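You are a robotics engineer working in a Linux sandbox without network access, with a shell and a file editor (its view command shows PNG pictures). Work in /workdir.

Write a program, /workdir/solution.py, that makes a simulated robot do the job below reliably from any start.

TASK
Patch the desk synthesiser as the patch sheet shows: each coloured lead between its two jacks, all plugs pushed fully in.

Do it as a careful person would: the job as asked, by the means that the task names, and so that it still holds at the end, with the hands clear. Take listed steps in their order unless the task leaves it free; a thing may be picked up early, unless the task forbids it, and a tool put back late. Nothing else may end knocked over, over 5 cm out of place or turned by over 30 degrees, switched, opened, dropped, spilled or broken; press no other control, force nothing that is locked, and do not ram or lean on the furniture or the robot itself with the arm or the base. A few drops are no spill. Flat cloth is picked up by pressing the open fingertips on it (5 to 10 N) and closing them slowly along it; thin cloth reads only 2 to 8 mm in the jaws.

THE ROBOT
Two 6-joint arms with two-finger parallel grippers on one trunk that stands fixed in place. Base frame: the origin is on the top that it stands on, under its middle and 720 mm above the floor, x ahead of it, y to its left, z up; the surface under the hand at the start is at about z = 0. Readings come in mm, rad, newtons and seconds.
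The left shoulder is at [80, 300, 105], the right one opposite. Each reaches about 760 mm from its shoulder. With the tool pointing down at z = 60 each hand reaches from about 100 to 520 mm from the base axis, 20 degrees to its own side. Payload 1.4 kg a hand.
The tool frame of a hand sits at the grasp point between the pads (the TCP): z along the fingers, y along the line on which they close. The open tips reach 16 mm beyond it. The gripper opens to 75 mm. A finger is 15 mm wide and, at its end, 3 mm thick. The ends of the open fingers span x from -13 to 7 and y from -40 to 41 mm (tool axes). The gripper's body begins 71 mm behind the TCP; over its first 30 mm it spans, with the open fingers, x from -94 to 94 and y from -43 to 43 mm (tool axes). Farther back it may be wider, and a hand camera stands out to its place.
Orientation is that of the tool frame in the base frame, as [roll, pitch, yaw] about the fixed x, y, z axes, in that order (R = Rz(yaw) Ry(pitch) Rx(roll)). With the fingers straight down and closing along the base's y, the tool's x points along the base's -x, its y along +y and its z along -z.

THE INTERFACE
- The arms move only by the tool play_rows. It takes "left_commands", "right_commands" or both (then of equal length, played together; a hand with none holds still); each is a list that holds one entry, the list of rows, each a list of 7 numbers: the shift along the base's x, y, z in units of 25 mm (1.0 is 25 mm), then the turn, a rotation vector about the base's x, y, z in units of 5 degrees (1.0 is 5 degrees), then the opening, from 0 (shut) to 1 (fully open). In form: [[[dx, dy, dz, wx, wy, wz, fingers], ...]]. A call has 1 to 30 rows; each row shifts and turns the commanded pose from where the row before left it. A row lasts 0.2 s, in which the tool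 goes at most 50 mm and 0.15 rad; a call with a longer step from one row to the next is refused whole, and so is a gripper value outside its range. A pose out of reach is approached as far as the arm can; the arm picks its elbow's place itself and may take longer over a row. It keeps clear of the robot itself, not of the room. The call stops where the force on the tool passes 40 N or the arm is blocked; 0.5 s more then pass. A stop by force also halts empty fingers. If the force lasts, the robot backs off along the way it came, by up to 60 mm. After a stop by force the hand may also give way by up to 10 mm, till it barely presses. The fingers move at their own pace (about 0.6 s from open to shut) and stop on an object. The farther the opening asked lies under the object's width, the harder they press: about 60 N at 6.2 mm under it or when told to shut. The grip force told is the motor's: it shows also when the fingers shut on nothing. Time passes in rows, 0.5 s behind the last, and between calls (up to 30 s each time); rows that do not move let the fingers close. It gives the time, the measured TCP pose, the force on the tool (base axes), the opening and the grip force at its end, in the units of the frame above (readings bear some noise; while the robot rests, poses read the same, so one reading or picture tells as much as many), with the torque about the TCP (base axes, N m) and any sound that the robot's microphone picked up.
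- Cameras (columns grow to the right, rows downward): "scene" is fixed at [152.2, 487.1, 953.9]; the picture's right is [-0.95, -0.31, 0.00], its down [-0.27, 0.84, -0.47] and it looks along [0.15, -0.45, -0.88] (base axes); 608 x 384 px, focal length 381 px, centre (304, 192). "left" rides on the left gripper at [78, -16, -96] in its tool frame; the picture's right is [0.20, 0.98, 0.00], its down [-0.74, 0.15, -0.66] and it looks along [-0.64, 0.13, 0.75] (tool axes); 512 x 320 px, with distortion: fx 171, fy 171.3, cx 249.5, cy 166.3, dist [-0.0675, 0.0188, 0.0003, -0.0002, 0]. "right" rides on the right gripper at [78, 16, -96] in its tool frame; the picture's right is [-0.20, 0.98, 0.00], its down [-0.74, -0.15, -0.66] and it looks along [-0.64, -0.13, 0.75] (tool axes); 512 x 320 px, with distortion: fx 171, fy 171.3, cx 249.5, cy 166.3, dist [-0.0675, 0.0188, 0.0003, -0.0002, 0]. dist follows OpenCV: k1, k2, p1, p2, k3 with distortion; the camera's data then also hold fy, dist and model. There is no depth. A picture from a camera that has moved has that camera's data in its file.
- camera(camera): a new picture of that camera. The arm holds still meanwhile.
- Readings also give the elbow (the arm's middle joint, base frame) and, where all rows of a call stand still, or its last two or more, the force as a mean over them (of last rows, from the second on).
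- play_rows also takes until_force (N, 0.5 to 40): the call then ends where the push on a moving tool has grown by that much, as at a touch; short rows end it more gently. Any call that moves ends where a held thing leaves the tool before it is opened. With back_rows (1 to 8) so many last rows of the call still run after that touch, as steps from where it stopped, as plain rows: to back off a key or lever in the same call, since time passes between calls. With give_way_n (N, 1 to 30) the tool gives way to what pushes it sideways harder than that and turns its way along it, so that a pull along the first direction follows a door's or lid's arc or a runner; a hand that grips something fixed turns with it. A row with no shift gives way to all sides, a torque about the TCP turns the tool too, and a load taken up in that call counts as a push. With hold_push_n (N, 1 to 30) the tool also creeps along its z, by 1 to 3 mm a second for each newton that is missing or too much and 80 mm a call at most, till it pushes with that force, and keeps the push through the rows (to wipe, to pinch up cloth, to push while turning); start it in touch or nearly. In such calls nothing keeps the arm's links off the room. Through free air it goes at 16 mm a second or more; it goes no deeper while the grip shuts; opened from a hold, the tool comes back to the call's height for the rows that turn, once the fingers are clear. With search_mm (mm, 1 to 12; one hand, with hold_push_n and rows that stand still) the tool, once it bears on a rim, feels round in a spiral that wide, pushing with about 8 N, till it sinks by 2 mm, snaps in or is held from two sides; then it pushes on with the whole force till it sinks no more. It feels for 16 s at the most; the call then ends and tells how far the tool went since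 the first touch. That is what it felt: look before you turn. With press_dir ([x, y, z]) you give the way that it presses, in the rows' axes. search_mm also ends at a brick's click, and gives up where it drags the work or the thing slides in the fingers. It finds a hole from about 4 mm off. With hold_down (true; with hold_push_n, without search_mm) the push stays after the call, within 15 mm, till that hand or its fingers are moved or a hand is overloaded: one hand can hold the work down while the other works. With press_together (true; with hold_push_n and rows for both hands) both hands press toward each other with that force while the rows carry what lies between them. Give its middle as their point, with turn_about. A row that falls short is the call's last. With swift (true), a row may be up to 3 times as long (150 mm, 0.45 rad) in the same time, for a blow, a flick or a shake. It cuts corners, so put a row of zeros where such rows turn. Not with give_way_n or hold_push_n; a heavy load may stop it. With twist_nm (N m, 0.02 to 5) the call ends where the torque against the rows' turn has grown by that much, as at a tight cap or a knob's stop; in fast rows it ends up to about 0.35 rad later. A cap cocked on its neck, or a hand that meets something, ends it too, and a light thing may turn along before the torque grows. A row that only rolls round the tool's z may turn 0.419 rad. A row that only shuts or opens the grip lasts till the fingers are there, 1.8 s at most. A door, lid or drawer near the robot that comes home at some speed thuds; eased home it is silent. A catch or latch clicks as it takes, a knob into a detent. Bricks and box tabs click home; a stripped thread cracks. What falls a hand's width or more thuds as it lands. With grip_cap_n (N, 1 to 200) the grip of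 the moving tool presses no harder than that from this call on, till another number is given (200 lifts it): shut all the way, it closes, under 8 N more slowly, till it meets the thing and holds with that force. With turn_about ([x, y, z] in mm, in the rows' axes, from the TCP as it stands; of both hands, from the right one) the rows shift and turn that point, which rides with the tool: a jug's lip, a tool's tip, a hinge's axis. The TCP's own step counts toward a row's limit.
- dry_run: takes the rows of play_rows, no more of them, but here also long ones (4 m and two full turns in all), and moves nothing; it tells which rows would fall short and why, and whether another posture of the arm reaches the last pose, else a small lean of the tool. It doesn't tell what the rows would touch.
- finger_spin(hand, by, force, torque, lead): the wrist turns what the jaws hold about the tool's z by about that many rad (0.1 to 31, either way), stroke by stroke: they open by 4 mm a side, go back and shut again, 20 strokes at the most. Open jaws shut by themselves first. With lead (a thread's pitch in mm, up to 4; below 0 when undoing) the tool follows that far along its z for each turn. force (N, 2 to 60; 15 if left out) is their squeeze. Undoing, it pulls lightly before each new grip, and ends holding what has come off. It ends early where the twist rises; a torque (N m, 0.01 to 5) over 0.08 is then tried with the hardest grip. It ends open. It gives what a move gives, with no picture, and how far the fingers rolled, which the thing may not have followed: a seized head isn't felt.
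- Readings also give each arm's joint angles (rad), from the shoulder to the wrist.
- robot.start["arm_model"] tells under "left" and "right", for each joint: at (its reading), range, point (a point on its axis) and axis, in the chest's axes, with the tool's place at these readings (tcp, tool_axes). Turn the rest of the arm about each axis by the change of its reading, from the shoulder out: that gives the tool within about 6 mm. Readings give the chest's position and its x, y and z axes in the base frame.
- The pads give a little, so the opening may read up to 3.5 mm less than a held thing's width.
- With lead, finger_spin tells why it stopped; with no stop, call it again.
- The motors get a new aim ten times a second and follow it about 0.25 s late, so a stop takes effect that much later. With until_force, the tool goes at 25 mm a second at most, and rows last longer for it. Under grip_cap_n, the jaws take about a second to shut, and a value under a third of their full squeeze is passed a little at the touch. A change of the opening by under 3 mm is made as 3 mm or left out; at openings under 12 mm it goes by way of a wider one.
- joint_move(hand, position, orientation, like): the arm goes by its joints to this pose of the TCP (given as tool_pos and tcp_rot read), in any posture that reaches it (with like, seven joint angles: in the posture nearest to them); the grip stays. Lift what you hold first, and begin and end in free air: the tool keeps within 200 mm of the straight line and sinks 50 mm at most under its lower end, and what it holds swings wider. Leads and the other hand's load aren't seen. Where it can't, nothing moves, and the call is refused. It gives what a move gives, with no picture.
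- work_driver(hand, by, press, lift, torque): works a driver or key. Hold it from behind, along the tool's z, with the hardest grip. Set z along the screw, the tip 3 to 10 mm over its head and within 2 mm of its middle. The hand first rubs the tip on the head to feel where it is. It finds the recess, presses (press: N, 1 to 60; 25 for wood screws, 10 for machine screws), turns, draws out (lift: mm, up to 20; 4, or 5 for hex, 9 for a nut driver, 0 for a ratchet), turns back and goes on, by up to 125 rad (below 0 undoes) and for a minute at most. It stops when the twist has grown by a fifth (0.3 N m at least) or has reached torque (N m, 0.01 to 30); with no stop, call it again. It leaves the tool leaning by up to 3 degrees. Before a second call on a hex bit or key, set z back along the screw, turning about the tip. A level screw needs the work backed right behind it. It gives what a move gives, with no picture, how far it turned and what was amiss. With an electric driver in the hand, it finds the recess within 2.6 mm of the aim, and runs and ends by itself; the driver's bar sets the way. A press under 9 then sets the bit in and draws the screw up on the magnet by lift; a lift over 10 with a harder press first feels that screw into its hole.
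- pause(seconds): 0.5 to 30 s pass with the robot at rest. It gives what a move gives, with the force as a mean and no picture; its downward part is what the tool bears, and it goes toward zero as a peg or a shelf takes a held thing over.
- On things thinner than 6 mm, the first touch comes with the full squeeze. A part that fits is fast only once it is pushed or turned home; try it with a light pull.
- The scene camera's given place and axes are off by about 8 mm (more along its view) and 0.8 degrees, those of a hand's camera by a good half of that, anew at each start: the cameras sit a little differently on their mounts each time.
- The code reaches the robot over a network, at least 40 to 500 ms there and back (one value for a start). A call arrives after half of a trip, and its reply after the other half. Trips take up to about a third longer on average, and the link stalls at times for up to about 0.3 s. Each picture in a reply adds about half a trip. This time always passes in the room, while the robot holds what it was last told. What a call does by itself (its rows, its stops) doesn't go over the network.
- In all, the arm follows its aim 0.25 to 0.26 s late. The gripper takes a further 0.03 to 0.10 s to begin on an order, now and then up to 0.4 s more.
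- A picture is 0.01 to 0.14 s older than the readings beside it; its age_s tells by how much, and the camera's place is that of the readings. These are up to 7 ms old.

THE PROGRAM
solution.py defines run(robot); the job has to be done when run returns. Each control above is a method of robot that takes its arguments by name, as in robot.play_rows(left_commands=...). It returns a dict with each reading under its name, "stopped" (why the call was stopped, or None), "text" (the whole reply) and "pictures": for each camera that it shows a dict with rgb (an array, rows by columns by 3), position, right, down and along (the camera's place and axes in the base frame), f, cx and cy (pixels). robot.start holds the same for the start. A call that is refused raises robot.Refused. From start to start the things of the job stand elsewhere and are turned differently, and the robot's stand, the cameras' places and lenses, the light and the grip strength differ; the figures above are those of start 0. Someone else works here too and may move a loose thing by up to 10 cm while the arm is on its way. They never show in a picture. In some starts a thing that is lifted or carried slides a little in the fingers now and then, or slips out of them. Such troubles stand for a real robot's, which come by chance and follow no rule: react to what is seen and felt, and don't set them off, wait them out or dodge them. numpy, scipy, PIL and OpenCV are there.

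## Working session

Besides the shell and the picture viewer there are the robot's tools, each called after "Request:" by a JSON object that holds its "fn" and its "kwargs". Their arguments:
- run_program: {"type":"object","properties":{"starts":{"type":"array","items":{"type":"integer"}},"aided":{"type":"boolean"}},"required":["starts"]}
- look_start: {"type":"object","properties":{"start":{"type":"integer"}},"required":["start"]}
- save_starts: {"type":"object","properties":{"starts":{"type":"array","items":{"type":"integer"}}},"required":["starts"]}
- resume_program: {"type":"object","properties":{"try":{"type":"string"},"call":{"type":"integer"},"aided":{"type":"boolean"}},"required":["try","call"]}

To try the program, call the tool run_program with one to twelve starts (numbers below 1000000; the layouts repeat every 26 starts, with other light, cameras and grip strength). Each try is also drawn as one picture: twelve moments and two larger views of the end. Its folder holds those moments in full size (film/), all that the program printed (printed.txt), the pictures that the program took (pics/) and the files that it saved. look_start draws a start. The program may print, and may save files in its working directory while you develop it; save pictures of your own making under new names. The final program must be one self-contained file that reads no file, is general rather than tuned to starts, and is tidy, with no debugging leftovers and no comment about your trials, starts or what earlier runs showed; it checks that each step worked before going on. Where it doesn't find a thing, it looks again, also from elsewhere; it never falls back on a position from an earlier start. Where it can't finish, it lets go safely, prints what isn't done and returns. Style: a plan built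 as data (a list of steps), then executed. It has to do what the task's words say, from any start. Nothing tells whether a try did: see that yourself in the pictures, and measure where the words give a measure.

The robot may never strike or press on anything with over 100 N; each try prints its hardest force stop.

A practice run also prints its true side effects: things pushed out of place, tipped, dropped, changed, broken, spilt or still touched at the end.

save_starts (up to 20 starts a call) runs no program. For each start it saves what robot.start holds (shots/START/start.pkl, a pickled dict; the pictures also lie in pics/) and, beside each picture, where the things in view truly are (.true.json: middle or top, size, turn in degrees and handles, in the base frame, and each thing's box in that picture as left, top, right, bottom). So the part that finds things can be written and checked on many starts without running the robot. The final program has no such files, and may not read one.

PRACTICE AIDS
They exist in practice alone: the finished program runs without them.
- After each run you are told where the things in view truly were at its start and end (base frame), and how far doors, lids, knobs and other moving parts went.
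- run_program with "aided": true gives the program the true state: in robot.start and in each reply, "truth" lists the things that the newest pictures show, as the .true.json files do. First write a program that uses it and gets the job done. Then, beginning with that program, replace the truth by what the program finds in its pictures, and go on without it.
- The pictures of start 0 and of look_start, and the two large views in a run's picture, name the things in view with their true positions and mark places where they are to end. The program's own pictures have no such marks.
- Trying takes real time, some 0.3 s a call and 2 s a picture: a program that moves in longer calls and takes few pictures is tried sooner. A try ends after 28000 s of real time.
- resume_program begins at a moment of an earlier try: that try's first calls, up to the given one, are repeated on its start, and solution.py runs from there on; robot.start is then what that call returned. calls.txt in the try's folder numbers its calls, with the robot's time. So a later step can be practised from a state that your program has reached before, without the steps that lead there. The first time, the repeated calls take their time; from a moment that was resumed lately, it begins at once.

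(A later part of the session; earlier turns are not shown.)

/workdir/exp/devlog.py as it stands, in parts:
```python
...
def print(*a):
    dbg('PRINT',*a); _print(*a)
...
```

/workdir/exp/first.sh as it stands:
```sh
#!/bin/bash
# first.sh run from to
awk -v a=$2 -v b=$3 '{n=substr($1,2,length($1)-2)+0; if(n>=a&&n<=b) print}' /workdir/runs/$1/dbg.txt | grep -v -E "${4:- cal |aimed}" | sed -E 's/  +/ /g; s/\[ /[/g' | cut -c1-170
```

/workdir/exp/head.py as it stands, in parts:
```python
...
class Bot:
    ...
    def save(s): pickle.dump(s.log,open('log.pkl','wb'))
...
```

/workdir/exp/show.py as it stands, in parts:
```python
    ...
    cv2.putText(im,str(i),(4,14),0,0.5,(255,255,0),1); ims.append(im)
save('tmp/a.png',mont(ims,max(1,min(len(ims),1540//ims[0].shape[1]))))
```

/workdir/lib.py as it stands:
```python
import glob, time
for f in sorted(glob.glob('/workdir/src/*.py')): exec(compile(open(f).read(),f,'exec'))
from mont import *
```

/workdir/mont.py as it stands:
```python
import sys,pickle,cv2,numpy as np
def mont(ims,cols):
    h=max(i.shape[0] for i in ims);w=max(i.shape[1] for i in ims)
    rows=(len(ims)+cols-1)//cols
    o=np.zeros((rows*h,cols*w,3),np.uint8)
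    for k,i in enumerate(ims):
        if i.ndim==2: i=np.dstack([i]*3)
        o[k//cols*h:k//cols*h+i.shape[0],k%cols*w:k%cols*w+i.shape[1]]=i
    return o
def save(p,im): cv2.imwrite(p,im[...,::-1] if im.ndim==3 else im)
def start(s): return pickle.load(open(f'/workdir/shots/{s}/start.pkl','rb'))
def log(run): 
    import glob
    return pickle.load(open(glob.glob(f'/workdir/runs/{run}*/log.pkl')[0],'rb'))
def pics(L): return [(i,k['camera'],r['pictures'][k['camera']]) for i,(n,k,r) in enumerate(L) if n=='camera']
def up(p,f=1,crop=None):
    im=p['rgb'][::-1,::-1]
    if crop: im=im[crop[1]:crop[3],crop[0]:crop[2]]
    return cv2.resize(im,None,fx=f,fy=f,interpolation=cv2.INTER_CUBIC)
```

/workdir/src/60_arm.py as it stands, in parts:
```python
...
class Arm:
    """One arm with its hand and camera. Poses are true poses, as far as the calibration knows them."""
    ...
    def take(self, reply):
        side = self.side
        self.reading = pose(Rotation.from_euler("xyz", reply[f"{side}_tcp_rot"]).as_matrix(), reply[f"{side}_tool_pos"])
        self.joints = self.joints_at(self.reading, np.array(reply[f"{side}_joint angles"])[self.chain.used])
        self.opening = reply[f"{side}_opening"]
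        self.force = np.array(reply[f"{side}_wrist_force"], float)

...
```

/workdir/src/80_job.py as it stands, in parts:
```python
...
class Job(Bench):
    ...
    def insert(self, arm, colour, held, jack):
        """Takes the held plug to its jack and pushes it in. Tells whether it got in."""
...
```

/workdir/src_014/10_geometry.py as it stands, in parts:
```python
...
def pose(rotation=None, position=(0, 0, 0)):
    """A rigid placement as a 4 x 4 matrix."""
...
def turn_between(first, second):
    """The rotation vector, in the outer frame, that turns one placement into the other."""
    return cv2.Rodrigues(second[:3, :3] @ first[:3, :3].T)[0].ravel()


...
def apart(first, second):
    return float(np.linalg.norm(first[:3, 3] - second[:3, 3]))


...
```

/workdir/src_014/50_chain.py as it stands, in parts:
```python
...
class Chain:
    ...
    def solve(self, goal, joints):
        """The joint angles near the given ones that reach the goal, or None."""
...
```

```bash
cd /workdir && exp/first.sh 017_start1 74 120; echo; exp/first.sh 017_start10 33 70; echo; exp/first.sh 017_start9 128 153; echo; exp/first.sh 017_start21 140 160
```

```text
[78] hold [0.68 0.07] 0.83 10.3
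[81] press [15 16] [19.14 -3.3 2.6 ] [-15.6 -0.7 0.8] snap
[82] press [14.34 0. ] [14.39 -1.46 1.01] [-1.2 -1.8 1.6] 
[85] seating 1 [0.71 -0.36] 0.96
[85] STEP orange lead into AMPLIFIER LEVEL
[85] take orange [499.85 -461.36] 2.33 right (False, 28.0, 0) 11
[87] right sees o0.97/0.00(496,-502,-2) o0.96/0.02(500,-462,5)
[89] touch 7 0.99 [0.4 -0.1 6.6]
[90] down 0.95 0.0 [0.19 0.47 1. ] [-0.02 0. 0.09] 0.99
[96] hold [-0.06 -0.37] 0.89 10.6
[99] PRINT orange lead into AMPLIFIER LEVEL: the right arm was stopped: stopped in row 22 (right hand): the arm was blocked; the commanded pose is now the measured one
[99] STEP orange lead into AMPLIFIER LEVEL
[103] right sees o0.95/0.00(439,-478,-29)
[103] take orange [439.34 -478.91] -29.59 right (False, 28.0, 0) 11
[105] right sees o0.96/0.00(439,-478,-29)
[107] touch 7 0.23 [0.9 0.6 7.7]
[108] down 0.95 0.0 [-0.27 1.28 0.32] [-0.54 0.12 -0.33] 0.23
[114] hold [-1.1 -0.14] 0.78 10.6
[118] PRINT orange lead into AMPLIFIER LEVEL: the right arm was stopped: stopped in row 23 (right hand): the force on the tool passed its limit at 40 N (the readings are 
[118] STEP orange lead into AMPLIFIER LEVEL

[33] STEP read the sheet
[33] sheet 0.77 ryrbubugyogo
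[33] sheet 0.78 ryrbubugyogo
[33] STEP look over the desk
[35] right sees g0.95/0.22(370,-224,-29) y0.95/0.21(507,-222,31) y0.93/0.03(488,-187,29) g0.80/0.50(336,-252,-29)
[37] right sees o0.95/0.06(458,-365,2) g0.95/0.11(370,-224,-29) y0.95/0.00(487,-187,30) o0.94/0.04(461,-406,1) y0.94/0.00(507,-221,30) g0.85/0.58(350,-259,-30) g0.75/0.43
[40] left sees r0.95/0.01(536,466,22) r0.92/0.00(519,502,19) b0.89/0.20(335,407,-18) b0.73/0.00(322,371,160)
[42] left sees r0.96/0.01(540,464,20) r0.96/0.01(525,501,21) g0.65/0.60(690,214,101)
[45] right sees g0.94/0.26(368,-225,-32) g0.86/0.69(342,-255,-29) y0.72/0.29(387,-247,32)
[47] right sees y0.91/0.20(489,-188,30) g0.87/0.56(338,-252,-31) y0.77/0.24(361,-262,29)
[50] left sees b0.96/0.00(321,368,-18) b0.93/0.09(334,406,-19)
[50] STEP blue lead into OSCILLATOR RAMP
[50] take blue [321.48 368.51] -18.53 left (False, 28.0, 0) 3
[52] left sees b0.93/0.00(320,369,-19) b0.92/0.22(333,406,-18)
[54] touch 7 -1.28 [-1.7 -0.3 6.9]
[55] down 0.85 0.0 [3.8 0.17 -1.26] [0.31 -0.09 0.39] -1.28
[58] touch 7 -1.44 [0.1 -0.4 5.2]
[59] down 0.83 0.0 [1.15 1.65 -1.33] [-0.81 -0.74 -0.34] -1.44
[65] hold [0.01 0.25] 0.75 10.6
[67] PRINT blue lead into OSCILLATOR RAMP: the left arm was stopped: stopped in row 23 (left hand): the arm was blocked; the commanded pose is now the measured one
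[67] STEP blue lead into OSCILLATOR RAMP

[129] hold [1.18 0.16] 0.82 10.4
[131] press [15 16] [21.73 5.5 0.55] [-15.9 1. -0.1] snap
[132] press [16.93 0. ] [15.88 1.14 -1. ] [-0.6 -0.7 2.2] 
[135] seating 5 [0.58 0.66] 0.91
[135] STEP green lead into AMPLIFIER IN
[135] take green [423.3 -482.87] 13.19 right (False, 28.0, 0) 10
[139] right sees g0.96/0.00(422,-484,12) g0.96/0.00(413,-445,12)
[141] touch 7 -0.19 [-2. 0.4 5.3]
[142] down 0.93 0.0 [0.01 -0.17 -0.19] [-0.29 -0.08 -0.55] -0.19
[148] hold [0.69 0.02] 0.82 10.3
[152] PRINT green lead into AMPLIFIER IN: the right arm was stopped: stopped in row 22 (right hand): the arm was blocked; the commanded pose is now the measured one
[152] STEP green lead into AMPLIFIER IN

[140] seating 5 [0.71 0.45] 0.92
[140] STEP green lead into AMPLIFIER IN
[140] take green [392.92 -427.77] 2.01 right (False, 28.0, 0) 10
[144] right sees g0.95/0.00(390,-388,2) g0.94/0.00(391,-429,1)
[146] touch 7 0.46 [-0.9 0.4 7.2]
[147] down 0.92 0.0 [1.73 -1.88 0.49] [0.49 -0.08 0.68] 0.46
[153] hold [1.19 -0.11] 0.89 10.6
[155] press [15 16] [17.25 -0.25 -0.23] [-18.1 -1.2 0. ] 
[156] stuck [12.75 0.37 -1.99]
[157] press [19.25 15. ] [19.43 -0.34 -0.21] [-17.8 -1.3 -1.4] 
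[158] PRINT green lead into AMPLIFIER IN: the right arm was stopped: stopped in row 7 (right hand): the arm was blocked; the commanded pose is now the measured one
[158] STEP green lead into AMPLIFIER IN
```

```bash
cd /workdir && cat > exp/rows.py <<'E'
import sys; sys.path.insert(0,'/workdir')
from lib import *
np.set_printoptions(linewidth=200,suppress=True,precision=2)
L=log(sys.argv[1]+'/' if 0 else sys.argv[1])
for i in range(int(sys.argv[2]),int(sys.argv[3])+1):
    n,k,r=L[i]
    if n!='play_rows': print(i,n); continue
    side=list(k)[0].split('_')[0]; rows=np.array(k[side+'_commands'][0])
    print(i,side,len(rows),'sum',rows[:,:3].sum(0)*25,rows[:,3:6].sum(0)*5,'pos',r[side+'_tool_pos'],'F',r[side+'_wrist_force'],'q',np.array(r[side+'_joint angles'])[[0,1,3,4,5,6]],r['stopped'] or '',r.get('heard') or '')
    if len(sys.argv)>4: print(np.c_[rows[:,:3]*25,rows[:,3:6]*5]); print(r['text'])
E
sed -i "s#runs/{run}\*/log.pkl')\[0\]#runs/{run}/log.pkl')[0] if '_start' in run else glob.glob(f'/workdir/runs/{run}*/log.pkl')[0]#" mont.py; cat mont.py | sed -n 12,15p; python3 exp/rows.py 017_start1 93 99;  python3 exp/rows.py 017_start1 99 99 v
```

```text
def log(run): 
    import glob
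    return pickle.load(open(glob.glob(f'/workdir/runs/{run}/log.pkl')[0] if '_start' in run else glob.glob(f'/workdir/runs/{run}*/log.pkl')[0],'rb'))
def pics(L): return [(i,k['camera'],r['pictures'][k['camera']]) for i,(n,k,r) in enumerate(L) if n=='camera']
93 right 16 sum [-145.03  193.75   43.97] [ 0.33  0.46 -5.17] pos [340.3, -274.0, 104.8] F [-1.3, 0.0, -0.4] q [ 0.1  -0.23  2.13  0.77  1.6   0.08]  
94 camera
95 right 7 sum [ -0.84   0.44 -65.17] [-0.27 -0.    0.06] pos [339.9, -273.6, 40.6] F [-0.5, -0.1, 0.2] q [ 0.1  -0.17  2.34  0.49  1.61  0.08]  
96 camera
97 right 3 sum [6.75 0.57 0.48] [-0.45 -0.31 -0.58] pos [344.1, -273.4, 38.7] F [-1.1, -0.5, -1.1] q [ 0.11 -0.14  2.33  0.49  1.62  0.09]  
98 right 3 sum [2.52 0.37 2.43] [ 0.17 -0.76 -0.15] pos [348.1, -273.0, 41.4] F [-0.3, -0.7, -0.8] q [ 0.11 -0.14  2.32  0.48  1.62  0.09]  
99 right 22 sum [118.73   2.51  77.64] [  1.54 -27.02  -1.38] pos [368.2, -273.8, 39.3] F [2.3, 0.9, -2.4] q [ 0.1  -0.07  2.27  0.45  1.62  0.09] stopped in row 22 (right hand): the arm was blocked; the commanded pose is now the measured one snap
99 right 22 sum [118.73   2.51  77.64] [  1.54 -27.02  -1.38] pos [368.2, -273.8, 39.3] F [2.3, 0.9, -2.4] q [ 0.1  -0.07  2.27  0.45  1.62  0.09] stopped in row 22 (right hand): the arm was blocked; the commanded pose is now the measured one snap
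[[ 6.57 -0.11 -0.41  0.17  0.03  0.02]
 [ 0.    0.    0.    0.    0.    0.  ]
 [ 6.51  0.2   4.06  0.08 -1.55 -0.08]
 [ 6.51  0.2   4.06  0.08 -1.55 -0.08]
 [ 6.51  0.2   4.06  0.08 -1.55 -0.08]
 [ 6.51  0.2   4.06  0.08 -1.55 -0.08]
 [ 6.51  0.2   4.06  0.08 -1.55 -0.08]
 [ 6.51  0.2   4.06  0.08 -1.55 -0.08]
 [ 6.51  0.2   4.06  0.08 -1.55 -0.08]
 [ 6.51  0.2   4.06  0.08 -1.55 -0.08]
 [ 6.51  0.2   4.06  0.08 -1.55 -0.08]
 [ 6.51  0.2   4.06  0.08 -1.55 -0.08]
 [ 6.51  0.2   4.06  0.08 -1.55 -0.08]
 [ 6.51  0.2   4.06  0.08 -1.55 -0.08]
 [ 5.67  0.03  4.9   0.07 -1.41 -0.08]
 [ 5.67  0.03  4.9   0.07 -1.41 -0.08]
 [ 5.67  0.03  4.9   0.07 -1.41 -0.08]
 [ 5.67  0.03  4.9   0.07 -1.41 -0.08]
 [ 5.67  0.03  4.9   0.07 -1.41 -0.08]
 [ 5.67  0.03  4.9   0.07 -1.41 -0.08]
 [ 0.    0.    0.    0.    0.    0.  ]
 [ 0.    0.    0.    0.    0.    0.  ]]
clock: 203.2
left_tool_pos: [325.7, 321.3, 205.0]
left_tcp_rot: [3.124, 0.628, 3.103]
left_wrist_force: [-0.6, 1.0, -0.3]
left_mean force: [0.14, -0.01, 0.17]
left_moment: [-0.02, 0.0, -0.01]
left_opening: 74.6
left_grip_force: 0.1
left_joint angles: [-0.103, -0.386, 0.0, 1.89, 1.011, 1.506, -0.113]
left_elbow: [-19.0, 291.9, 350.0]
right_tool_pos: [368.2, -273.8, 39.3]
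right_tcp_rot: [-3.135, 0.488, -3.14]
right_wrist_force: [2.3, 0.9, -2.4]
right_mean force: [-16.53, -0.51, -3.41]
right_moment: [0.01, 0.15, 0.01]
right_opening: 10.6
right_grip_force: 60.3
right_joint angles: [0.101, -0.065, 0.0, 2.267, 0.454, 1.625, 0.087]
right_elbow: [63.0, -300.0, 368.0]
right joints allow a turn about the tool's z of: [2.094, -2.269]
chest position: [0.0, -0.2, 104.9]
chest axes: [[1.0, 0.0001, -0.0001], [-0.0001, 1.0, 0.0], [0.0001, 0.0, 1.0]]
heard: snap
stops so far: 1
stopped in row 22 (right hand): the arm was blocked; the commanded pose is now the measured one
```

```bash
cd /workdir && cat > exp/blocked.py <<'E'
import sys; sys.path.insert(0,'/workdir')
from lib import *
np.set_printoptions(linewidth=200,suppress=True,precision=2)
out=[]
for run in sys.argv[1:]:
    L=log(run)[:420]; rb=type('R',(),{})(); rb.start=L[0][2]; A={s:Arm(rb,s) for s in('left','right')}
    for i,(n,k,r) in enumerate(L):
        if n!='play_rows': continue
        side=list(k)[0].split('_')[0]; a=A[side]; aim=a.aim
        for row in k[side+'_commands'][0]:
            row=np.array(row); aim=pose(cv2.Rodrigues(np.radians(row[3:6]*5))[0]@aim[:3,:3],aim[:3,3]+row[:3]*25)
        a.take(r); d=apart(aim,a.reading); t=np.degrees(np.linalg.norm(turn_between(aim,a.reading)))
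        q=a.chain.solve(aim,a.joints)
        if d>40 and (not r['stopped'] or 'blocked' in r['stopped']): out.append((d,t,run,i,None if q is None else q-a.joints,r.get(side+'_mean force'),r['stopped'] and 'BLOCKED',r.get('heard')))
        a.aim=a.reading if r['stopped'] else aim
out.sort(key=lambda o:-o[1])
for o in out[:45]: print('%.0f %.1f'%o[:2],*o[2:])
print(len(out),np.percentile([o[0] for o in out],[10,50,90]))
E
python3 exp/blocked.py 017_start{1,9,10,21,12,18,23,5,6,24}
```

```text
145 34.0 017_start12 361 [-0.05 -0.02 -0.09 -0.39  0.21  0.08] [-18.23, -4.34, -5.97] BLOCKED None
147 33.2 017_start5 139 [-0.08 -0.   -0.06 -0.43  0.25 -0.01] [-25.66, 3.53, 1.43] None None
143 32.0 017_start5 153 [-0.08 -0.01 -0.07 -0.4   0.24 -0.01] [-25.3, 3.47, 0.31] None snap
140 31.5 017_start1 279 [-0.05 -0.02 -0.08 -0.39  0.21  0.01] [-19.4, 0.33, 0.59] BLOCKED None
133 30.3 017_start5 252 [-0.06 -0.   -0.07 -0.38  0.25 -0.  ] [-22.25, 2.41, 2.47] None None
125 30.2 017_start21 238 [ 0.04  0.02  0.01  0.48 -0.08  0.06] [-0.96, -1.44, 15.8] None None
137 30.2 017_start10 150 [ 0.02  0.06 -0.03 -0.55 -0.1   0.03] [-26.47, 5.81, 21.73] BLOCKED None
126 29.7 017_start21 235 [ 0.03  0.04  0.04  0.42 -0.04  0.05] None None None
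124 29.7 017_start21 237 [ 0.03  0.02  0.01  0.48 -0.04  0.05] None None None
122 29.3 017_start21 239 [ 0.04  0.02  0.01  0.47 -0.03  0.06] [-3.19, -0.93, 17.35] None None
136 29.0 017_start21 158 [-0.01 -0.03 -0.08 -0.38  0.09  0.02] [-13.12, -2.38, -8.78] BLOCKED snap
125 28.6 017_start12 65 [-0.05 -0.01 -0.06 -0.39  0.18 -0.01] [-22.29, 1.56, 0.59] None None
136 28.0 017_start10 127 [ 0.01 -0.04 -0.09 -0.36 -0.04 -0.  ] [-15.3, 3.08, -3.34] BLOCKED None
130 28.0 017_start10 67 [-0.01 -0.01 -0.07 -0.41  0.05  0.  ] [-18.39, 5.06, 0.1] BLOCKED snap
132 27.5 017_start10 204 [ 0.   -0.01 -0.08 -0.39  0.01  0.01] [-19.03, 3.43, -1.66] BLOCKED snap
122 27.5 017_start5 138 [-0.07 -0.   -0.05 -0.36  0.21 -0.01] [-21.45, 2.87, 1.94] None None
131 27.2 017_start1 99 [-0.   -0.02 -0.08 -0.37  0.03  0.  ] [-16.53, -0.51, -3.41] BLOCKED snap
120 26.5 017_start5 152 [-0.07 -0.   -0.06 -0.33  0.2  -0.01] [-22.26, 4.16, 0.56] None None
124 26.5 017_start9 152 [-0.01 -0.   -0.07 -0.39  0.05 -0.  ] [-16.82, -1.2, 0.37] BLOCKED snap
112 26.1 017_start12 75 [-0.04 -0.   -0.05 -0.35  0.18 -0.  ] [-20.68, 0.36, 1.19] None None
117 26.0 017_start23 186 [-0.07 -0.01 -0.04 -0.34  0.2  -0.01] [-18.88, 2.83, 0.35] None None
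114 25.8 017_start6 109 [-0.05  0.   -0.05 -0.35  0.18 -0.  ] [-21.16, -3.9, 3.71] None None
124 25.7 017_start10 297 [ 0.   -0.01 -0.08 -0.36 -0.01  0.  ] [-18.41, 3.82, -0.86] BLOCKED snap
117 25.7 017_start21 177 [-0.02  0.05 -0.03 -0.45  0.11 -0.02] [-29.39, -1.81, 20.74] None None
110 25.7 017_start12 71 [-0.05 -0.01 -0.04 -0.35  0.17 -0.01] [-19.91, -0.09, 0.8] None None
116 25.7 017_start12 360 [-0.04 -0.01 -0.08 -0.31  0.19  0.01] [-14.03, -1.65, -6.01] None None
118 25.4 017_start5 179 [-0.03 -0.01 -0.06 -0.37  0.07 -0.01] [-19.44, 3.26, -0.04] None snap
115 25.4 017_start21 275 [-0.    0.04 -0.02 -0.47  0.    0.  ] [-27.64, -5.01, 22.28] None None
118 25.3 017_start21 155 [-0.02 -0.01 -0.07 -0.35  0.1   0.  ] [-18.2, -1.93, 0.34] None None
110 25.3 017_start6 191 [-0.04 -0.   -0.05 -0.35  0.17 -0.01] [-20.63, -1.0, -0.05] None None
111 25.2 017_start18 102 [-0.03  0.01 -0.06 -0.36  0.15  0.01] [-22.39, 0.96, 6.46] None None
113 25.2 017_start12 269 [-0.01 -0.02 -0.05 -0.36  0.08 -0.  ] [-15.05, -0.48, -1.28] None snap
114 25.2 017_start12 318 [-0.04  0.01 -0.06 -0.35  0.15 -0.  ] [-19.77, -1.16, 1.25] None None
120 25.1 017_start1 248 [-0.02 -0.02 -0.08 -0.33  0.08  0.  ] [-17.28, -0.16, -0.42] None snap
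113 25.1 017_start24 106 [-0.05  0.01 -0.06 -0.35  0.17 -0.  ] [-19.74, -3.25, 2.97] None None
114 25.0 017_start1 272 [-0.05 -0.   -0.07 -0.33  0.16  0.  ] [-21.99, -0.7, 3.92] None None
114 25.0 017_start6 86 [-0.02 -0.01 -0.06 -0.35  0.11 -0.  ] [-17.83, -1.01, 0.52] None snap
116 25.0 017_start1 276 [-0.05 -0.01 -0.08 -0.31  0.15  0.  ] [-19.2, -0.39, 2.0] None None
116 24.9 017_start6 304 [-0.02 -0.02 -0.07 -0.34  0.07 -0.  ] [-17.06, 0.35, -1.39] None snap
107 24.9 017_start12 292 [-0.03 -0.01 -0.04 -0.36  0.14 -0.  ] [-21.84, 1.14, 3.58] None snap
113 24.8 017_start23 190 [-0.08  0.   -0.05 -0.32  0.18 -0.01] [-20.74, 5.56, -0.57] None None
111 24.7 017_start5 218 [-0.04  0.01 -0.06 -0.34  0.17 -0.  ] [-20.79, 1.98, 3.92] None None
111 24.7 017_start18 150 [-0.03 -0.   -0.06 -0.35  0.12 -0.  ] [-18.23, 3.33, -0.49] None snap
110 24.6 017_start6 114 [-0.05  0.01 -0.06 -0.33  0.17 -0.  ] [-21.54, -5.12, 2.91] None None
112 24.6 017_start23 55 [-0.02 -0.01 -0.06 -0.34  0.11  0.  ] [-16.61, 1.06, -2.26] None snap
176 [ 61.77 102.01 121.9 ]
```

```bash
cd /workdir && sed -i "s/precision=2/precision=3/; s/out.append((d,t,run,i,None if q is None else q-a.joints,r.get(side+'_mean force'),/out.append((d,t,run[4:],i,len(k[side+'_commands'][0]),(aim-a.reading)[:3,3].round(),None if q is None else q-a.joints,/; s/out\[:45\]/[o for o in out if o[5][0]>0][:30]/" exp/blocked.py && python3 exp/blocked.py 017_start{1,9,10,21,12,18,23,5,6,24}
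```

```text
145 34.0 start12 361 8 [112.  20.  90.] [-0.048 -0.02  -0.085 -0.392  0.209  0.085] BLOCKED None
147 33.2 start5 139 6 [120. -21.  82.] [-0.079 -0.004 -0.063 -0.431  0.255 -0.012] None None
143 32.0 start5 153 6 [117. -18.  81.] [-0.08  -0.008 -0.068 -0.403  0.242 -0.009] None snap
140 31.5 start1 279 6 [113.   7.  82.] [-0.048 -0.023 -0.076 -0.394  0.206  0.009] BLOCKED None
133 30.3 start5 252 20 [116.  10.  64.] [-0.056 -0.003 -0.07  -0.376  0.251 -0.003] None None
137 30.2 start10 150 24 [126. -29.  45.] [ 0.02   0.064 -0.029 -0.551 -0.1    0.026] BLOCKED None
136 29.0 start21 158 7 [98. 22. 93.] [-0.011 -0.03  -0.085 -0.377  0.087  0.018] BLOCKED snap
125 28.6 start12 65 20 [108. -17.  61.] [-0.052 -0.006 -0.058 -0.39   0.182 -0.007] None None
136 28.0 start10 127 23 [ 99. -12.  92.] [ 0.009 -0.036 -0.089 -0.361 -0.043 -0.005] BLOCKED None
130 28.0 start10 67 23 [101. -27.  77.] [-0.014 -0.007 -0.066 -0.411  0.054  0.001] BLOCKED snap
132 27.5 start10 204 22 [100. -28.  83.] [ 0.003 -0.009 -0.082 -0.389  0.007  0.006] BLOCKED snap
122 27.5 start5 138 6 [101. -21.  64.] [-0.066 -0.003 -0.05  -0.359  0.21  -0.007] None None
131 27.2 start1 99 22 [101.   4.  82.] [-0.003 -0.019 -0.08  -0.374  0.03   0.004] BLOCKED snap
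120 26.5 start5 152 7 [101. -19.  63.] [-0.07  -0.001 -0.062 -0.333  0.201 -0.007] None None
124 26.5 start9 152 22 [99. 10. 75.] [-0.011 -0.001 -0.066 -0.392  0.051 -0.   ] BLOCKED snap
112 26.1 start12 75 20 [ 97. -16.  55.] [-0.04  -0.001 -0.051 -0.354  0.185 -0.002] None None
117 26.0 start23 186 20 [101. -21.  55.] [-0.072 -0.007 -0.043 -0.337  0.199 -0.006] None None
114 25.8 start6 109 20 [94. 26. 60.] [-0.051  0.004 -0.052 -0.352  0.178 -0.004] None None
124 25.7 start10 297 23 [ 96. -16.  77.] [ 0.002 -0.013 -0.077 -0.358 -0.009  0.   ] BLOCKED snap
117 25.7 start21 177 22 [106.   9.  47.] [-0.025  0.052 -0.03  -0.455  0.114 -0.022] None None
110 25.7 start12 71 20 [ 96. -15.  53.] [-0.046 -0.006 -0.045 -0.353  0.173 -0.006] None None
116 25.7 start12 360 6 [94. 17. 67.] [-0.04  -0.008 -0.076 -0.308  0.186  0.009] None None
118 25.4 start5 179 21 [ 92. -20.  71.] [-0.026 -0.01  -0.058 -0.369  0.073 -0.006] None snap
115 25.4 start21 275 23 [103.  21.  46.] [-0.004  0.045 -0.019 -0.469  0.003  0.004] None None
118 25.3 start21 155 22 [92. 17. 72.] [-0.017 -0.01  -0.07  -0.347  0.098  0.002] None None
110 25.3 start6 191 19 [ 93. -12.  58.] [-0.041 -0.002 -0.05  -0.347  0.171 -0.007] None None
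111 25.2 start18 102 20 [90. 16. 64.] [-0.028  0.014 -0.056 -0.362  0.15   0.006] None None
113 25.2 start12 269 22 [ 92. -14.  64.] [-0.012 -0.023 -0.053 -0.356  0.082 -0.001] None snap
114 25.2 start12 318 21 [98. 16. 56.] [-0.043  0.01  -0.06  -0.353  0.151 -0.002] None None
120 25.1 start1 248 23 [94.  2. 75.] [-0.022 -0.016 -0.08  -0.332  0.076  0.   ] None snap
176 [ 61.772 102.014 121.903]
```

```bash
cd /workdir && exp/first.sh 017_start7 33 112 | head -48; echo; exp/first.sh 017_start24 255 300 | head -24
```

```text
[35] right sees g0.95/0.00(448,-251,24) y0.94/0.04(444,-185,23) y0.94/0.00(428,-148,21) g0.91/0.00(465,-288,23)
[37] right sees g0.96/0.00(465,-288,25) g0.96/0.00(449,-251,25) y0.96/0.01(428,-149,22) o0.95/0.03(502,-382,15) y0.95/0.01(443,-186,22) o0.94/0.05(490,-343,16)
[40] left sees r0.96/0.00(321,441,-1) r0.96/0.00(322,482,0) b0.95/0.00(419,421,20) b0.91/0.00(432,383,20)
[40] STEP yellow lead into ENVELOPE GATE
[40] take yellow [443.61 -186.14] 22.5 right (False, 28.0, 0) 8
[43] right sees y0.97/0.01(444,-184,22) y0.96/0.00(428,-147,22)
[45] touch 7 0.52 [-0.3 -0.3 8.2]
[46] down 0.94 0.08 [1.02 2.42 0.55] [-0.66 0.09 -1.03] 0.52
[52] hold [1.07 0.23] 0.87 10.3
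[54] press [15 16] [5.59 -2.49 -1.53] [-19.7 -1.8 1.9] 
[55] stuck [-1.25 -0.57 -2.62]
[56] press [-7 0] [-5.82 -1.64 -4.41] [0.8 1.5 -0.2] 
[58] press [15 16] [7.8 -0.99 5.02] [-17. 0.3 3. ] 
[59] stuck [1.03 1.13 3.62]
[60] press [-7 0] [-6.16 -0.08 1.5 ] [1.3 0.5 -0.1] 
[64] press [15 16] [19.92 -2.05 3.25] [-13. 0.1 0.8] snap
[65] press [15.12 0. ] [15.45 -1. 1.59] [-0.7 2.2 1.6] 
[68] seating 8 [0.62 -0.08] 0.96
[68] STEP yellow lead into SEQUENCER GATE
[70] right sees
[72] right sees y0.96/0.00(280,-162,-41)
[72] take yellow [280.45 -162.97] -41.85 right (False, 28.0, 0) 1
[74] right sees y0.96/0.00(281,-163,-42)
[76] touch 7 -0.52 [-1.9 -0.2 6.8]
[77] down 0.91 0.1 [1.24 -0.26 -0.5 ] [0.15 -0.16 0.49] -0.52
[84] hold [0.79 -0.21] 0.83 10.6
[87] press [15 16] [11.16 -2.09 -1. ] [-5.5 -2.1 -1.1] 
[88] stuck [5.8 0.19 -1.05]
[89] press [13.16 15. ] [10.67 -1.85 -0.74] [-4.3 -2.3 0.9] 
[90] press [12.67 19. ] [12.51 -2.52 -0.49] [-5.7 -1.9 -2.1] 
[91] press [14.51 23. ] [12.32 -2.41 -0.59] [-4.3 1.9 -0.5] 
[92] press [5.42 0. ] [-15.25 8.16 -8.85] [-2.2 -6.4 -1.5] 
[94] PRINT yellow lead into SEQUENCER GATE: the right arm fell short of [226. 246. 105.]
[94] STEP yellow lead into SEQUENCER GATE
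[96] seating 1 [0.01 0.01] -0.39
[98] seating 1 [0.01 0.01] -0.38
[99] seating 1 [0.01 0.01] -0.38
[103] left sees y0.95/0.00(218,249,86)
[103] take yellow [218.04 249.12] 86.52 right (False, 28.0, -12) 1
[106] right sees y0.96/0.00(220,250,86)
[108] touch 7 52.99 [-0.6 -2.7 -1.3]
[109] down -0.33 0.18 [-1.98 -2.63 53.03] [1.22 0. 1.29] 52.99
[110] PRINT yellow lead into SEQUENCER GATE: the fingers closed to 0.0 mm, not on the yellow plug
[110] STEP yellow lead into SEQUENCER GATE
[111] PRINT yellow lead into SEQUENCER GATE: the right hand can't reach [220. 241. 105.]
[111] STEP red lead into SEQUENCER PITCH
[111] PRINT red lead into SEQUENCER PITCH: the right hand can't reach [220. 241. 105.]
[111] STEP red lead into SEQUENCER PITCH

[256] touch 7 -0.33 [-1.5 -0.8 8.8]
[257] down 0.92 0.06 [2.25 -0.59 -0.33] [-0.47 -0.18 -0.99] -0.33
[263] hold [1.31 -0.21] 0.87 10.6
[267] press [15 16] [21.31 -3.27 1.54] [-16.6 -1.3 -0.5] snap
[268] press [16.51 0. ] [16.58 -0.57 -0.74] [-0.5 1.3 0.7] 
[271] seating 8 [0.74 0.16] 0.96
[271] STEP yellow lead into SEQUENCER GATE
[273] right sees y0.94/0.00(342,-252,-39)
[273] take yellow [342.3 -252.47] -39.04 right (False, 28.0, 0) 1
[275] right sees y0.96/0.00(341,-252,-39)
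[277] touch 7 -0.35 [-2.5 0.8 7.3]
[278] down 0.92 0.07 [1.3 2.1 -0.32] [-0.06 0.02 -0.31] -0.35
[285] PRINT yellow lead into SEQUENCER GATE: the panel doesn't show
[285] STEP yellow lead into SEQUENCER GATE
[291] left sees y0.94/0.27(314,201,55)
[291] take yellow [314.16 201.99] 55.65 right (False, 28.0, 0) 1
[294] right sees y0.95/0.27(314,205,53)
[296] touch 7 53.41 [0. 0. 0.3]
[297] down -0.18 0.31 [-2.42 -0.81 53.45] [-0.94 0.12 -1.52] 53.41
[298] PRINT yellow lead into SEQUENCER GATE: the fingers closed to 0.0 mm, not on the yellow plug
[298] STEP yellow lead into SEQUENCER GATE
[299] PRINT yellow lead into SEQUENCER GATE: the right hand can't reach [309. 198. 105.]
[299] STEP check all plugs
[299] PRINT check all plugs: the right hand can't reach [309. 198. 105.]
```

```bash
cd /workdir && python3 exp/rows.py 017_start7 79 94 | cut -c1-200; python3 exp/rows.py 017_start7 104 109| cut -c1-200;  python3 - <<'P'
from lib import *
L=log('017_start7')
print(L[87][2]['text'][-600:]); print(L[108][2]['text'][-400:])
P
python3 - <<'P'
import sys; sys.path.insert(0,'/workdir')
from lib import *
ims=[]
for run,idx in (('017_start7',(82,84,88,96)),('017_start24',(283,285))):
    L=log(run)
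    for i in idx:
        n,k,r=L[i]
        while n!='camera': i-=1; n,k,r=L[i]
        im=np.ascontiguousarray(up(r['pictures'][k['camera']],1.45)); im=(255*(im/255.)**0.7).astype(np.uint8); cv2.putText(im,str(i),(4,14),0,0.5,(255,255,0),1); ims.append(im)
save('tmp/a.png',mont(ims,2))
P
```

```text
79 right 7 sum [-1.49  6.7  53.54] [ 0.33 -0.43  0.01] pos [270.4, -155.7, 62.9] F [0.8, -0.3, -0.6] q [ 0.75 -0.04  2.11  1.06  2.05  1.48]  
80 right 30 sum [-42.17 392.98  46.16] [20.35 -6.83 45.76] pos [231.3, 232.6, 111.0] F [-1.4, -8.2, -2.8] q [1.29 0.82 0.79 1.05 1.91 1.21]  
81 right 2 sum [0. 0. 0.] [0. 0. 0.] pos [231.5, 233.3, 112.0] F [-0.5, -2.0, -1.5] q [1.29 0.82 0.78 1.05 1.91 1.2 ]  
82 camera
83 right 7 sum [ -0.27   2.93 -64.61] [0.39 0.06 0.12] pos [229.9, 237.7, 45.8] F [-0.3, -0.4, 0.3] q [1.29 0.82 1.05 0.79 1.91 1.21]  
84 camera
85 right 3 sum [ 4.04  2.91 -1.42] [ 0.4   0.12 -0.15] pos [233.0, 240.3, 46.1] F [0.4, 0.3, -0.2] q [1.29 0.82 1.05 0.78 1.91 1.21]  
86 right 3 sum [ 0.91  0.27 -1.77] [-0.37  0.25  0.16] pos [233.4, 241.6, 43.9] F [0.2, -2.2, -0.4] q [1.29 0.83 1.04 0.78 1.9  1.21]  
87 right 22 sum [132.11 -16.4   35.68] [  3.95 -15.58 -15.  ] pos [249.9, 240.1, 42.7] F [-5.5, -2.1, -1.1] q [1.26 0.85 1.01 0.79 1.91 1.19]  
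88 camera
89 right 4 sum [-8.61  1.9  -2.75] [-0.27  0.96  1.01] pos [249.4, 240.3, 43.0] F [-4.3, -2.3, 0.9] q [1.26 0.85 1.   0.79 1.91 1.19]  
90 right 6 sum [25.92 -8.23 10.69] [ 0.92 -3.76 -4.03] pos [251.2, 240.0, 43.0] F [-5.7, -1.9, -2.1] q [1.26 0.84 1.03 0.77 1.92 1.2 ]  
91 right 6 sum [ 27.39 -10.11  11.61] [ 0.92 -3.71 -4.16] pos [251.0, 240.1, 42.9] F [-4.3, 1.9, -0.5] q [1.26 0.84 1.03 0.77 1.92 1.2 ]  
92 right 25 sum [-165.92   32.46  -54.93] [-5.68 22.19 22.11] pos [223.9, 246.6, 37.4] F [-2.2, -6.4, -1.5] q [1.29 0.87 0.98 0.81 1.85 1.19]  
93 right 2 sum [0. 0. 0.] [0. 0. 0.] pos [223.4, 247.3, 37.0] F [-0.7, 0.7, -0.4] q [1.29 0.87 0.99 0.81 1.85 1.19]  
94 right 9 sum [-17.47  -4.88  67.53] [ 0.26 -0.21 -0.08] pos [203.9, 243.4, 104.1] F [0.4, -2.7, -1.4] q [1.33 0.84 0.78 1.05 1.86 1.22]  
104 left 7 sum [131.55  90.01  58.31] [  1.18 -27.04  -3.83] pos [322.9, 311.3, 204.5] F [-0.6, -0.5, 0.1] q [-0.1  -0.37  1.87  1.04  1.46 -0.09]  
105 right 20 sum [ -98.08  559.27 -120.4 ] [-12.06  -3.21  85.85] pos [224.4, 234.1, 77.4] F [-0.4, -2.4, -1.0] q [ 1.32  0.9   0.76  0.96  1.68 -0.26]  
106 camera
107 right 8 sum [ -2.97   2.96 -43.87] [-0.3   0.5   1.68] pos [224.4, 234.1, 77.4] F [-0.7, -2.7, -0.7] q [ 1.32  0.9   0.76  0.96  1.68 -0.26]  
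108 right 15 sum [ -3.6    2.91 -59.87] [-0.3   0.5   1.68] pos [224.3, 234.2, 77.4] F [-0.6, -2.7, -1.3] q [ 1.32  0.9   0.76  0.96  1.68 -0.26]  
109 camera
.9, 352.0]
right_tool_pos: [249.9, 240.1, 42.7]
right_tcp_rot: [2.761, 0.464, 3.034]
right_wrist_force: [-5.5, -2.1, -1.1]
right_moment: [0.0, 0.07, 0.01]
right_opening: 10.6
right_grip_force: 57.7
right_joint angles: [1.262, 0.853, 0.0, 1.009, 0.787, 1.911, 1.192]
right_elbow: [126.0, -91.1, 279.1]
right hand out of reach, approached as far as the arm can: row 9 (row 9: the arm would meet the other arm; short by 5.0 mm and 0.017 rad)
right joints allow a turn about the tool's z of: [0.698, 0.0]
chest position: [-0.0, -0.0, 105.0]
chest axes: [[1.0, 0.0, 0.0], [0.0, 1.0, 0.0], [0.0, 0.0, 1.0]]
right_joint angles: [1.323, 0.904, 0.0, 0.759, 0.96, 1.676, -0.262]
right_elbow: [116.1, -79.0, 268.0]
right hand out of reach, approached as far as the arm can: row 1 (row 1: the arm would meet the other arm; short by 4.0 mm and 0.0 rad)
right joints allow a turn about the tool's z of: [2.269, 0.0]
chest position: [-0.0, -0.0, 105.0]
chest axes: [[1.0, 0.0, 0.0], [0.0, 1.0, 0.0], [0.0, 0.0, 1.0]]
```

View /workdir/tmp/a.png

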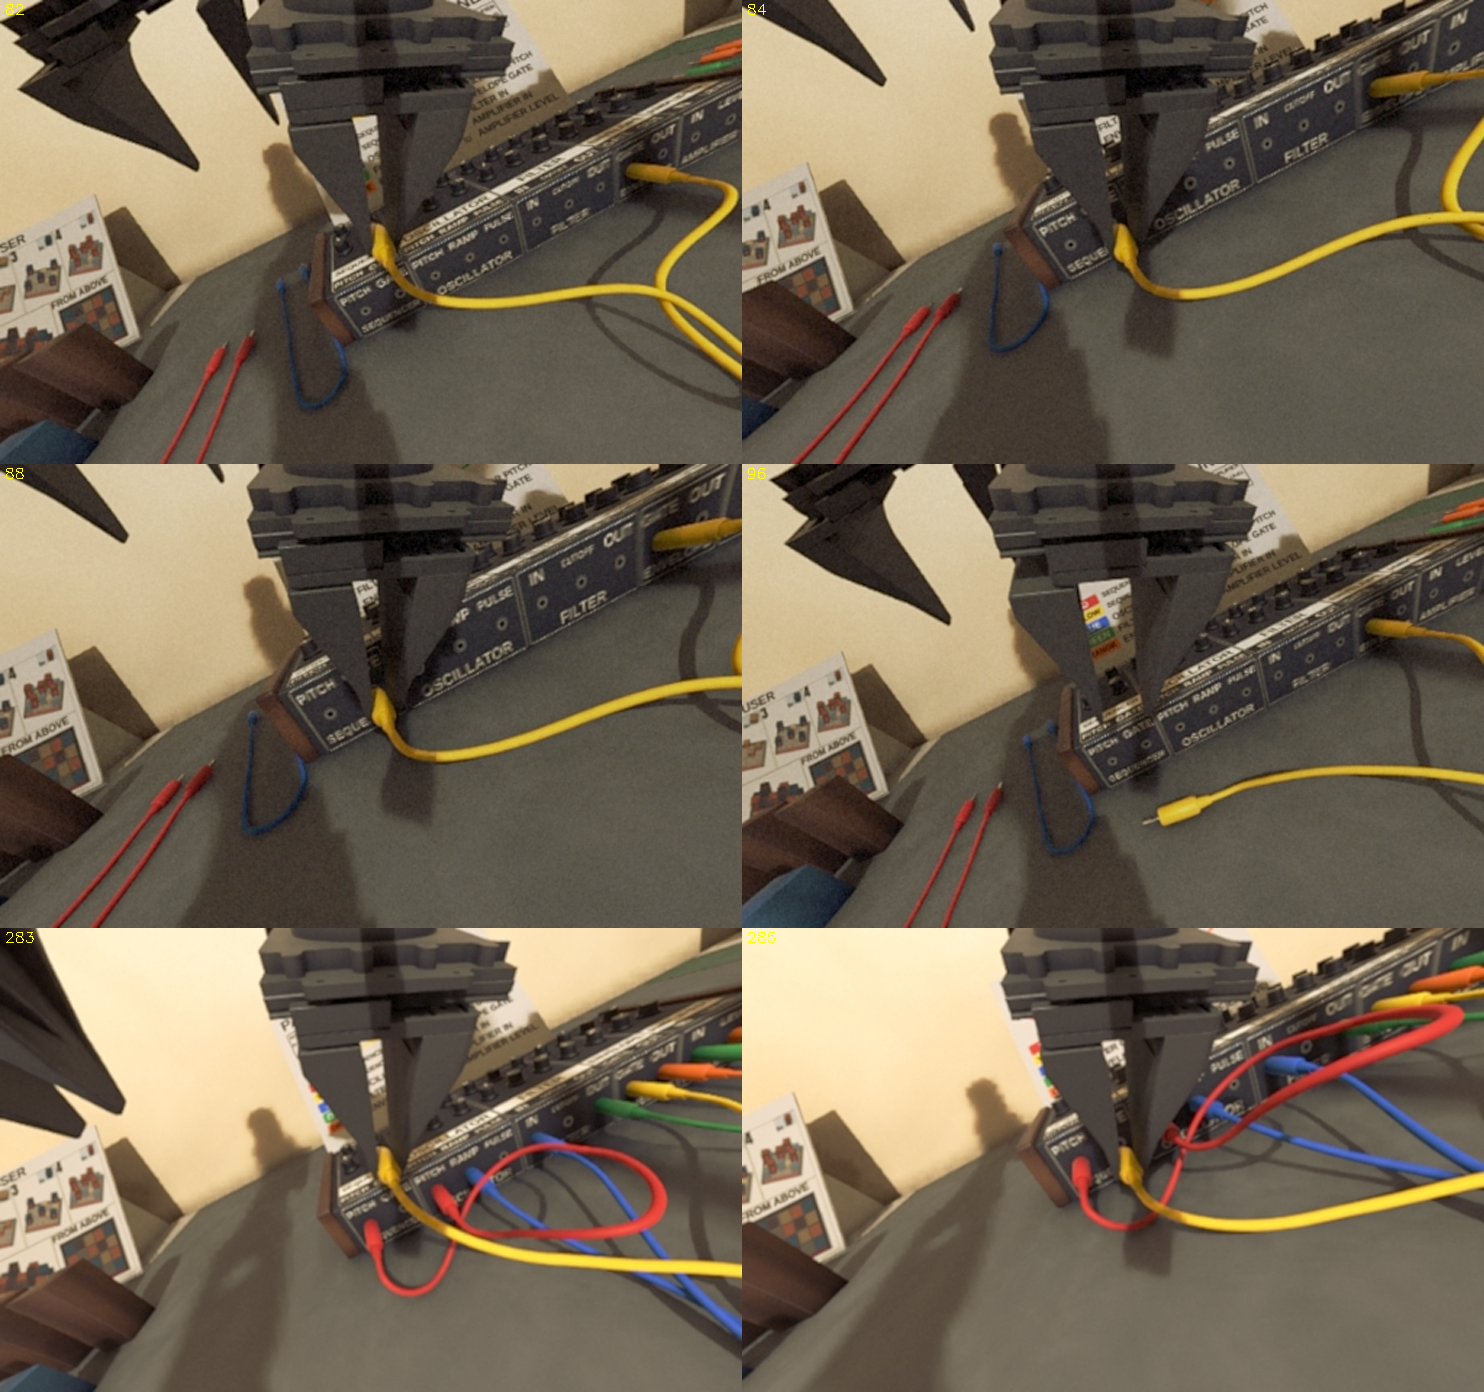

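```bash
cd /workdir && python3 - <<'P'
from lib import *
import re,collections
L=log('017_start7')
print([k for k in L[87][2].keys() if not k.startswith(('left_','right_'))])
for i in range(87,95):
    print(i,[l for l in L[i][2]['text'].split('\n') if 'reach' in l or 'short' in l or 'command' in l])
C=collections.Counter()
for s in (1,9,10,12,21,22,5,6,18,23,24):
    L=log(f'017_start{s}')
    for i,(n,k,r) in enumerate(L[:450]):
        for l in r['text'].split('\n'):
            if 'out of reach' in l: C[(s,re.sub(r'[\d.]+','#',l)[-90:])]+=1
    sup=[dict(r['notes'])['panel']['fit'][1] for n,k,r in L[:400] if 'panel' in dict(r.get('notes',[]))]
    print(s,np.round(np.percentile(sup,[0,10,50,90]),2))
for k,v in C.items(): print(k,v)
P
exp/first.sh 017_start12 125 160; exp/first.sh 017_start12 295 362 " cal |aimed|sees|touch"
```

```text
['stopped', 'text', 'clock', 'right hand out of reach, approached as far as the arm can', "right joints allow a turn about the tool's z of", 'chest position', 'chest axes', 'truth', 'pictures']
87 ['right hand out of reach, approached as far as the arm can: row 9 (row 9: the arm would meet the other arm; short by 5.0 mm and 0.017 rad)']
88 []
89 []
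90 ['right hand out of reach, approached as far as the arm can: row 3 (row 3: the arm would meet the other arm; short by 4.0 mm and 0.017 rad)']
91 ['right hand out of reach, approached as far as the arm can: row 1 (row 1: the arm would meet the other arm; short by 8.0 mm and 0.017 rad)']
92 ['right hand out of reach, approached as far as the arm can: row 10 (row 10: the arm would meet the other arm; short by 3.0 mm and 0.017 rad)']
93 []
94 []
1 [0.43 0.49 0.72 0.85]
9 [0.36 0.45 0.56 0.81]
10 [0.41 0.46 0.6  0.75]
12 [0.33 0.4  0.65 0.87]
21 [0.37 0.39 0.61 0.83]
22 [0.72 0.75 0.88 0.89]
5 [0.39 0.47 0.63 0.84]
6 [0.34 0.46 0.6  0.75]
18 [0.38 0.43 0.59 0.85]
23 [0.42 0.49 0.6  0.73]
24 [0.35 0.43 0.6  0.85]
(21, "s the arm can: row # (row #: the arm would meet the robot's body; short by # mm and # rad)") 4
(24, 'r as the arm can: row # (row #: the arm would meet the other arm; short by # mm and # rad)') 2
[129] hold [1.01 -0.14] 0.9 10.6
[132] press [15 16] [7.78 1.92 0.82] [-19.8 -1.2 1.4] 
[133] stuck [2.22 2.93 -0.22]
[134] press [-7 0] [-7.25 -1.72 -5.19] [0.7 0.5 -0.9] 
[136] press [15 16] [5.08 2.85 4.89] [-20.5 -1.7 1. ] 
[137] stuck [-0.55 3.85 3.64]
[138] press [-7 0] [-6.69 -0.27 -0.14] [1.3 -0.3 0. ] 
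[142] press [15 16] [5.16 0.1 -1.57] [-21.6 -0.9 2.1] 
[143] stuck [-0.35 1.13 -2.86]
[144] press [-7 0] [-6.99 -0.6 -4.6 ] [0.2 0.8 -0.5] 
[146] press [15 16] [5.36 1.72 6.47] [-20.5 -1.7 1.1] 
[147] stuck [-0.48 2.83 5.28]
[148] press [-7 0] [-6.44 0.88 1.88] [0.6 1.3 -0.7] 
[150] press [15 16] [5.08 0.34 4.26] [-20.4 -1.1 0.4] 
[151] stuck [-0.59 1.19 2.96]
[152] press [-7 0] [-6.6 -1.85 0.41] [0.3 0.8 -0.5] 
[155] lay [235.24 10.63] 120.36
[296] seating 2 [0.44 0.16] 0.96
[296] STEP orange lead into AMPLIFIER LEVEL
[296] take orange [379.8 -443.25] -13.98 right (False, 28.0, 0) 11
[300] take orange [390.89 -403.15] -16.57 right (False, 28.0, 0) 11
[303] take orange [377.32 -436.87] -40.61 right (False, 28.0, 12) 11
[309] down 0.97 0.0 [-0.25 -0.51 0.43] [0.24 0.15 0.04] 0.43
[315] hold [1.26 -0.27] 0.87 10.4
[318] press [15 16] [9.79 -1.31 3.49] [-19.1 -0.1 1.2] 
[319] PRINT orange lead into AMPLIFIER LEVEL: the panel doesn't show
[319] STEP orange lead into AMPLIFIER LEVEL
[323] take orange [330.87 -129.14] 47.32 right (False, 28.0, 0) 11
[328] down 0.91 0.0 [0.66 0.45 -0.75] [-0.62 -0.21 -1.19] -0.74
[334] hold [0.86 -0.25] 0.89 10.4
[337] press [15 16] [19.74 0.96 1.66] [-16. -0.3 -1.9] snap
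[338] press [14.94 0. ] [15.78 0.82 0.01] [-0.3 -0.2 -1.4] 
[341] seating 11 [0.97 0.29] 0.95
[341] STEP orange lead into ENVELOPE OUT
[343] take orange [198.93 -85.5 ] 69.57 right (False, 28.0, 0) 9
[348] down 0.91 0.32 [0.21 2.08 -2.12] [-0.23 -0.5 -0.35] -2.11
[354] hold [0.37 -0.34] 0.9 10.6
[357] press [15 16] [15.53 0.77 1.51] [-18.9 -0.2 -1.9] 
[358] panel moved [10.71 -1.85 2.2 0.01 -0.01 0.01] 0.36
[358] stuck [11.22 0.14 0.19]
[359] press [17.53 15. ] [15.43 0.84 1.34] [-17.3 -0.8 -0.5] 
[360] press [17.43 19. ] [32.29 -2.34 2.57] [-15.4 -1.8 -5.4] 
[361] PRINT orange lead into ENVELOPE OUT: the right arm was stopped: stopped in row 8 (right hand): the arm was blocked; the commanded pose is now the measured one
[361] STEP orange lead into ENVELOPE OUT
```

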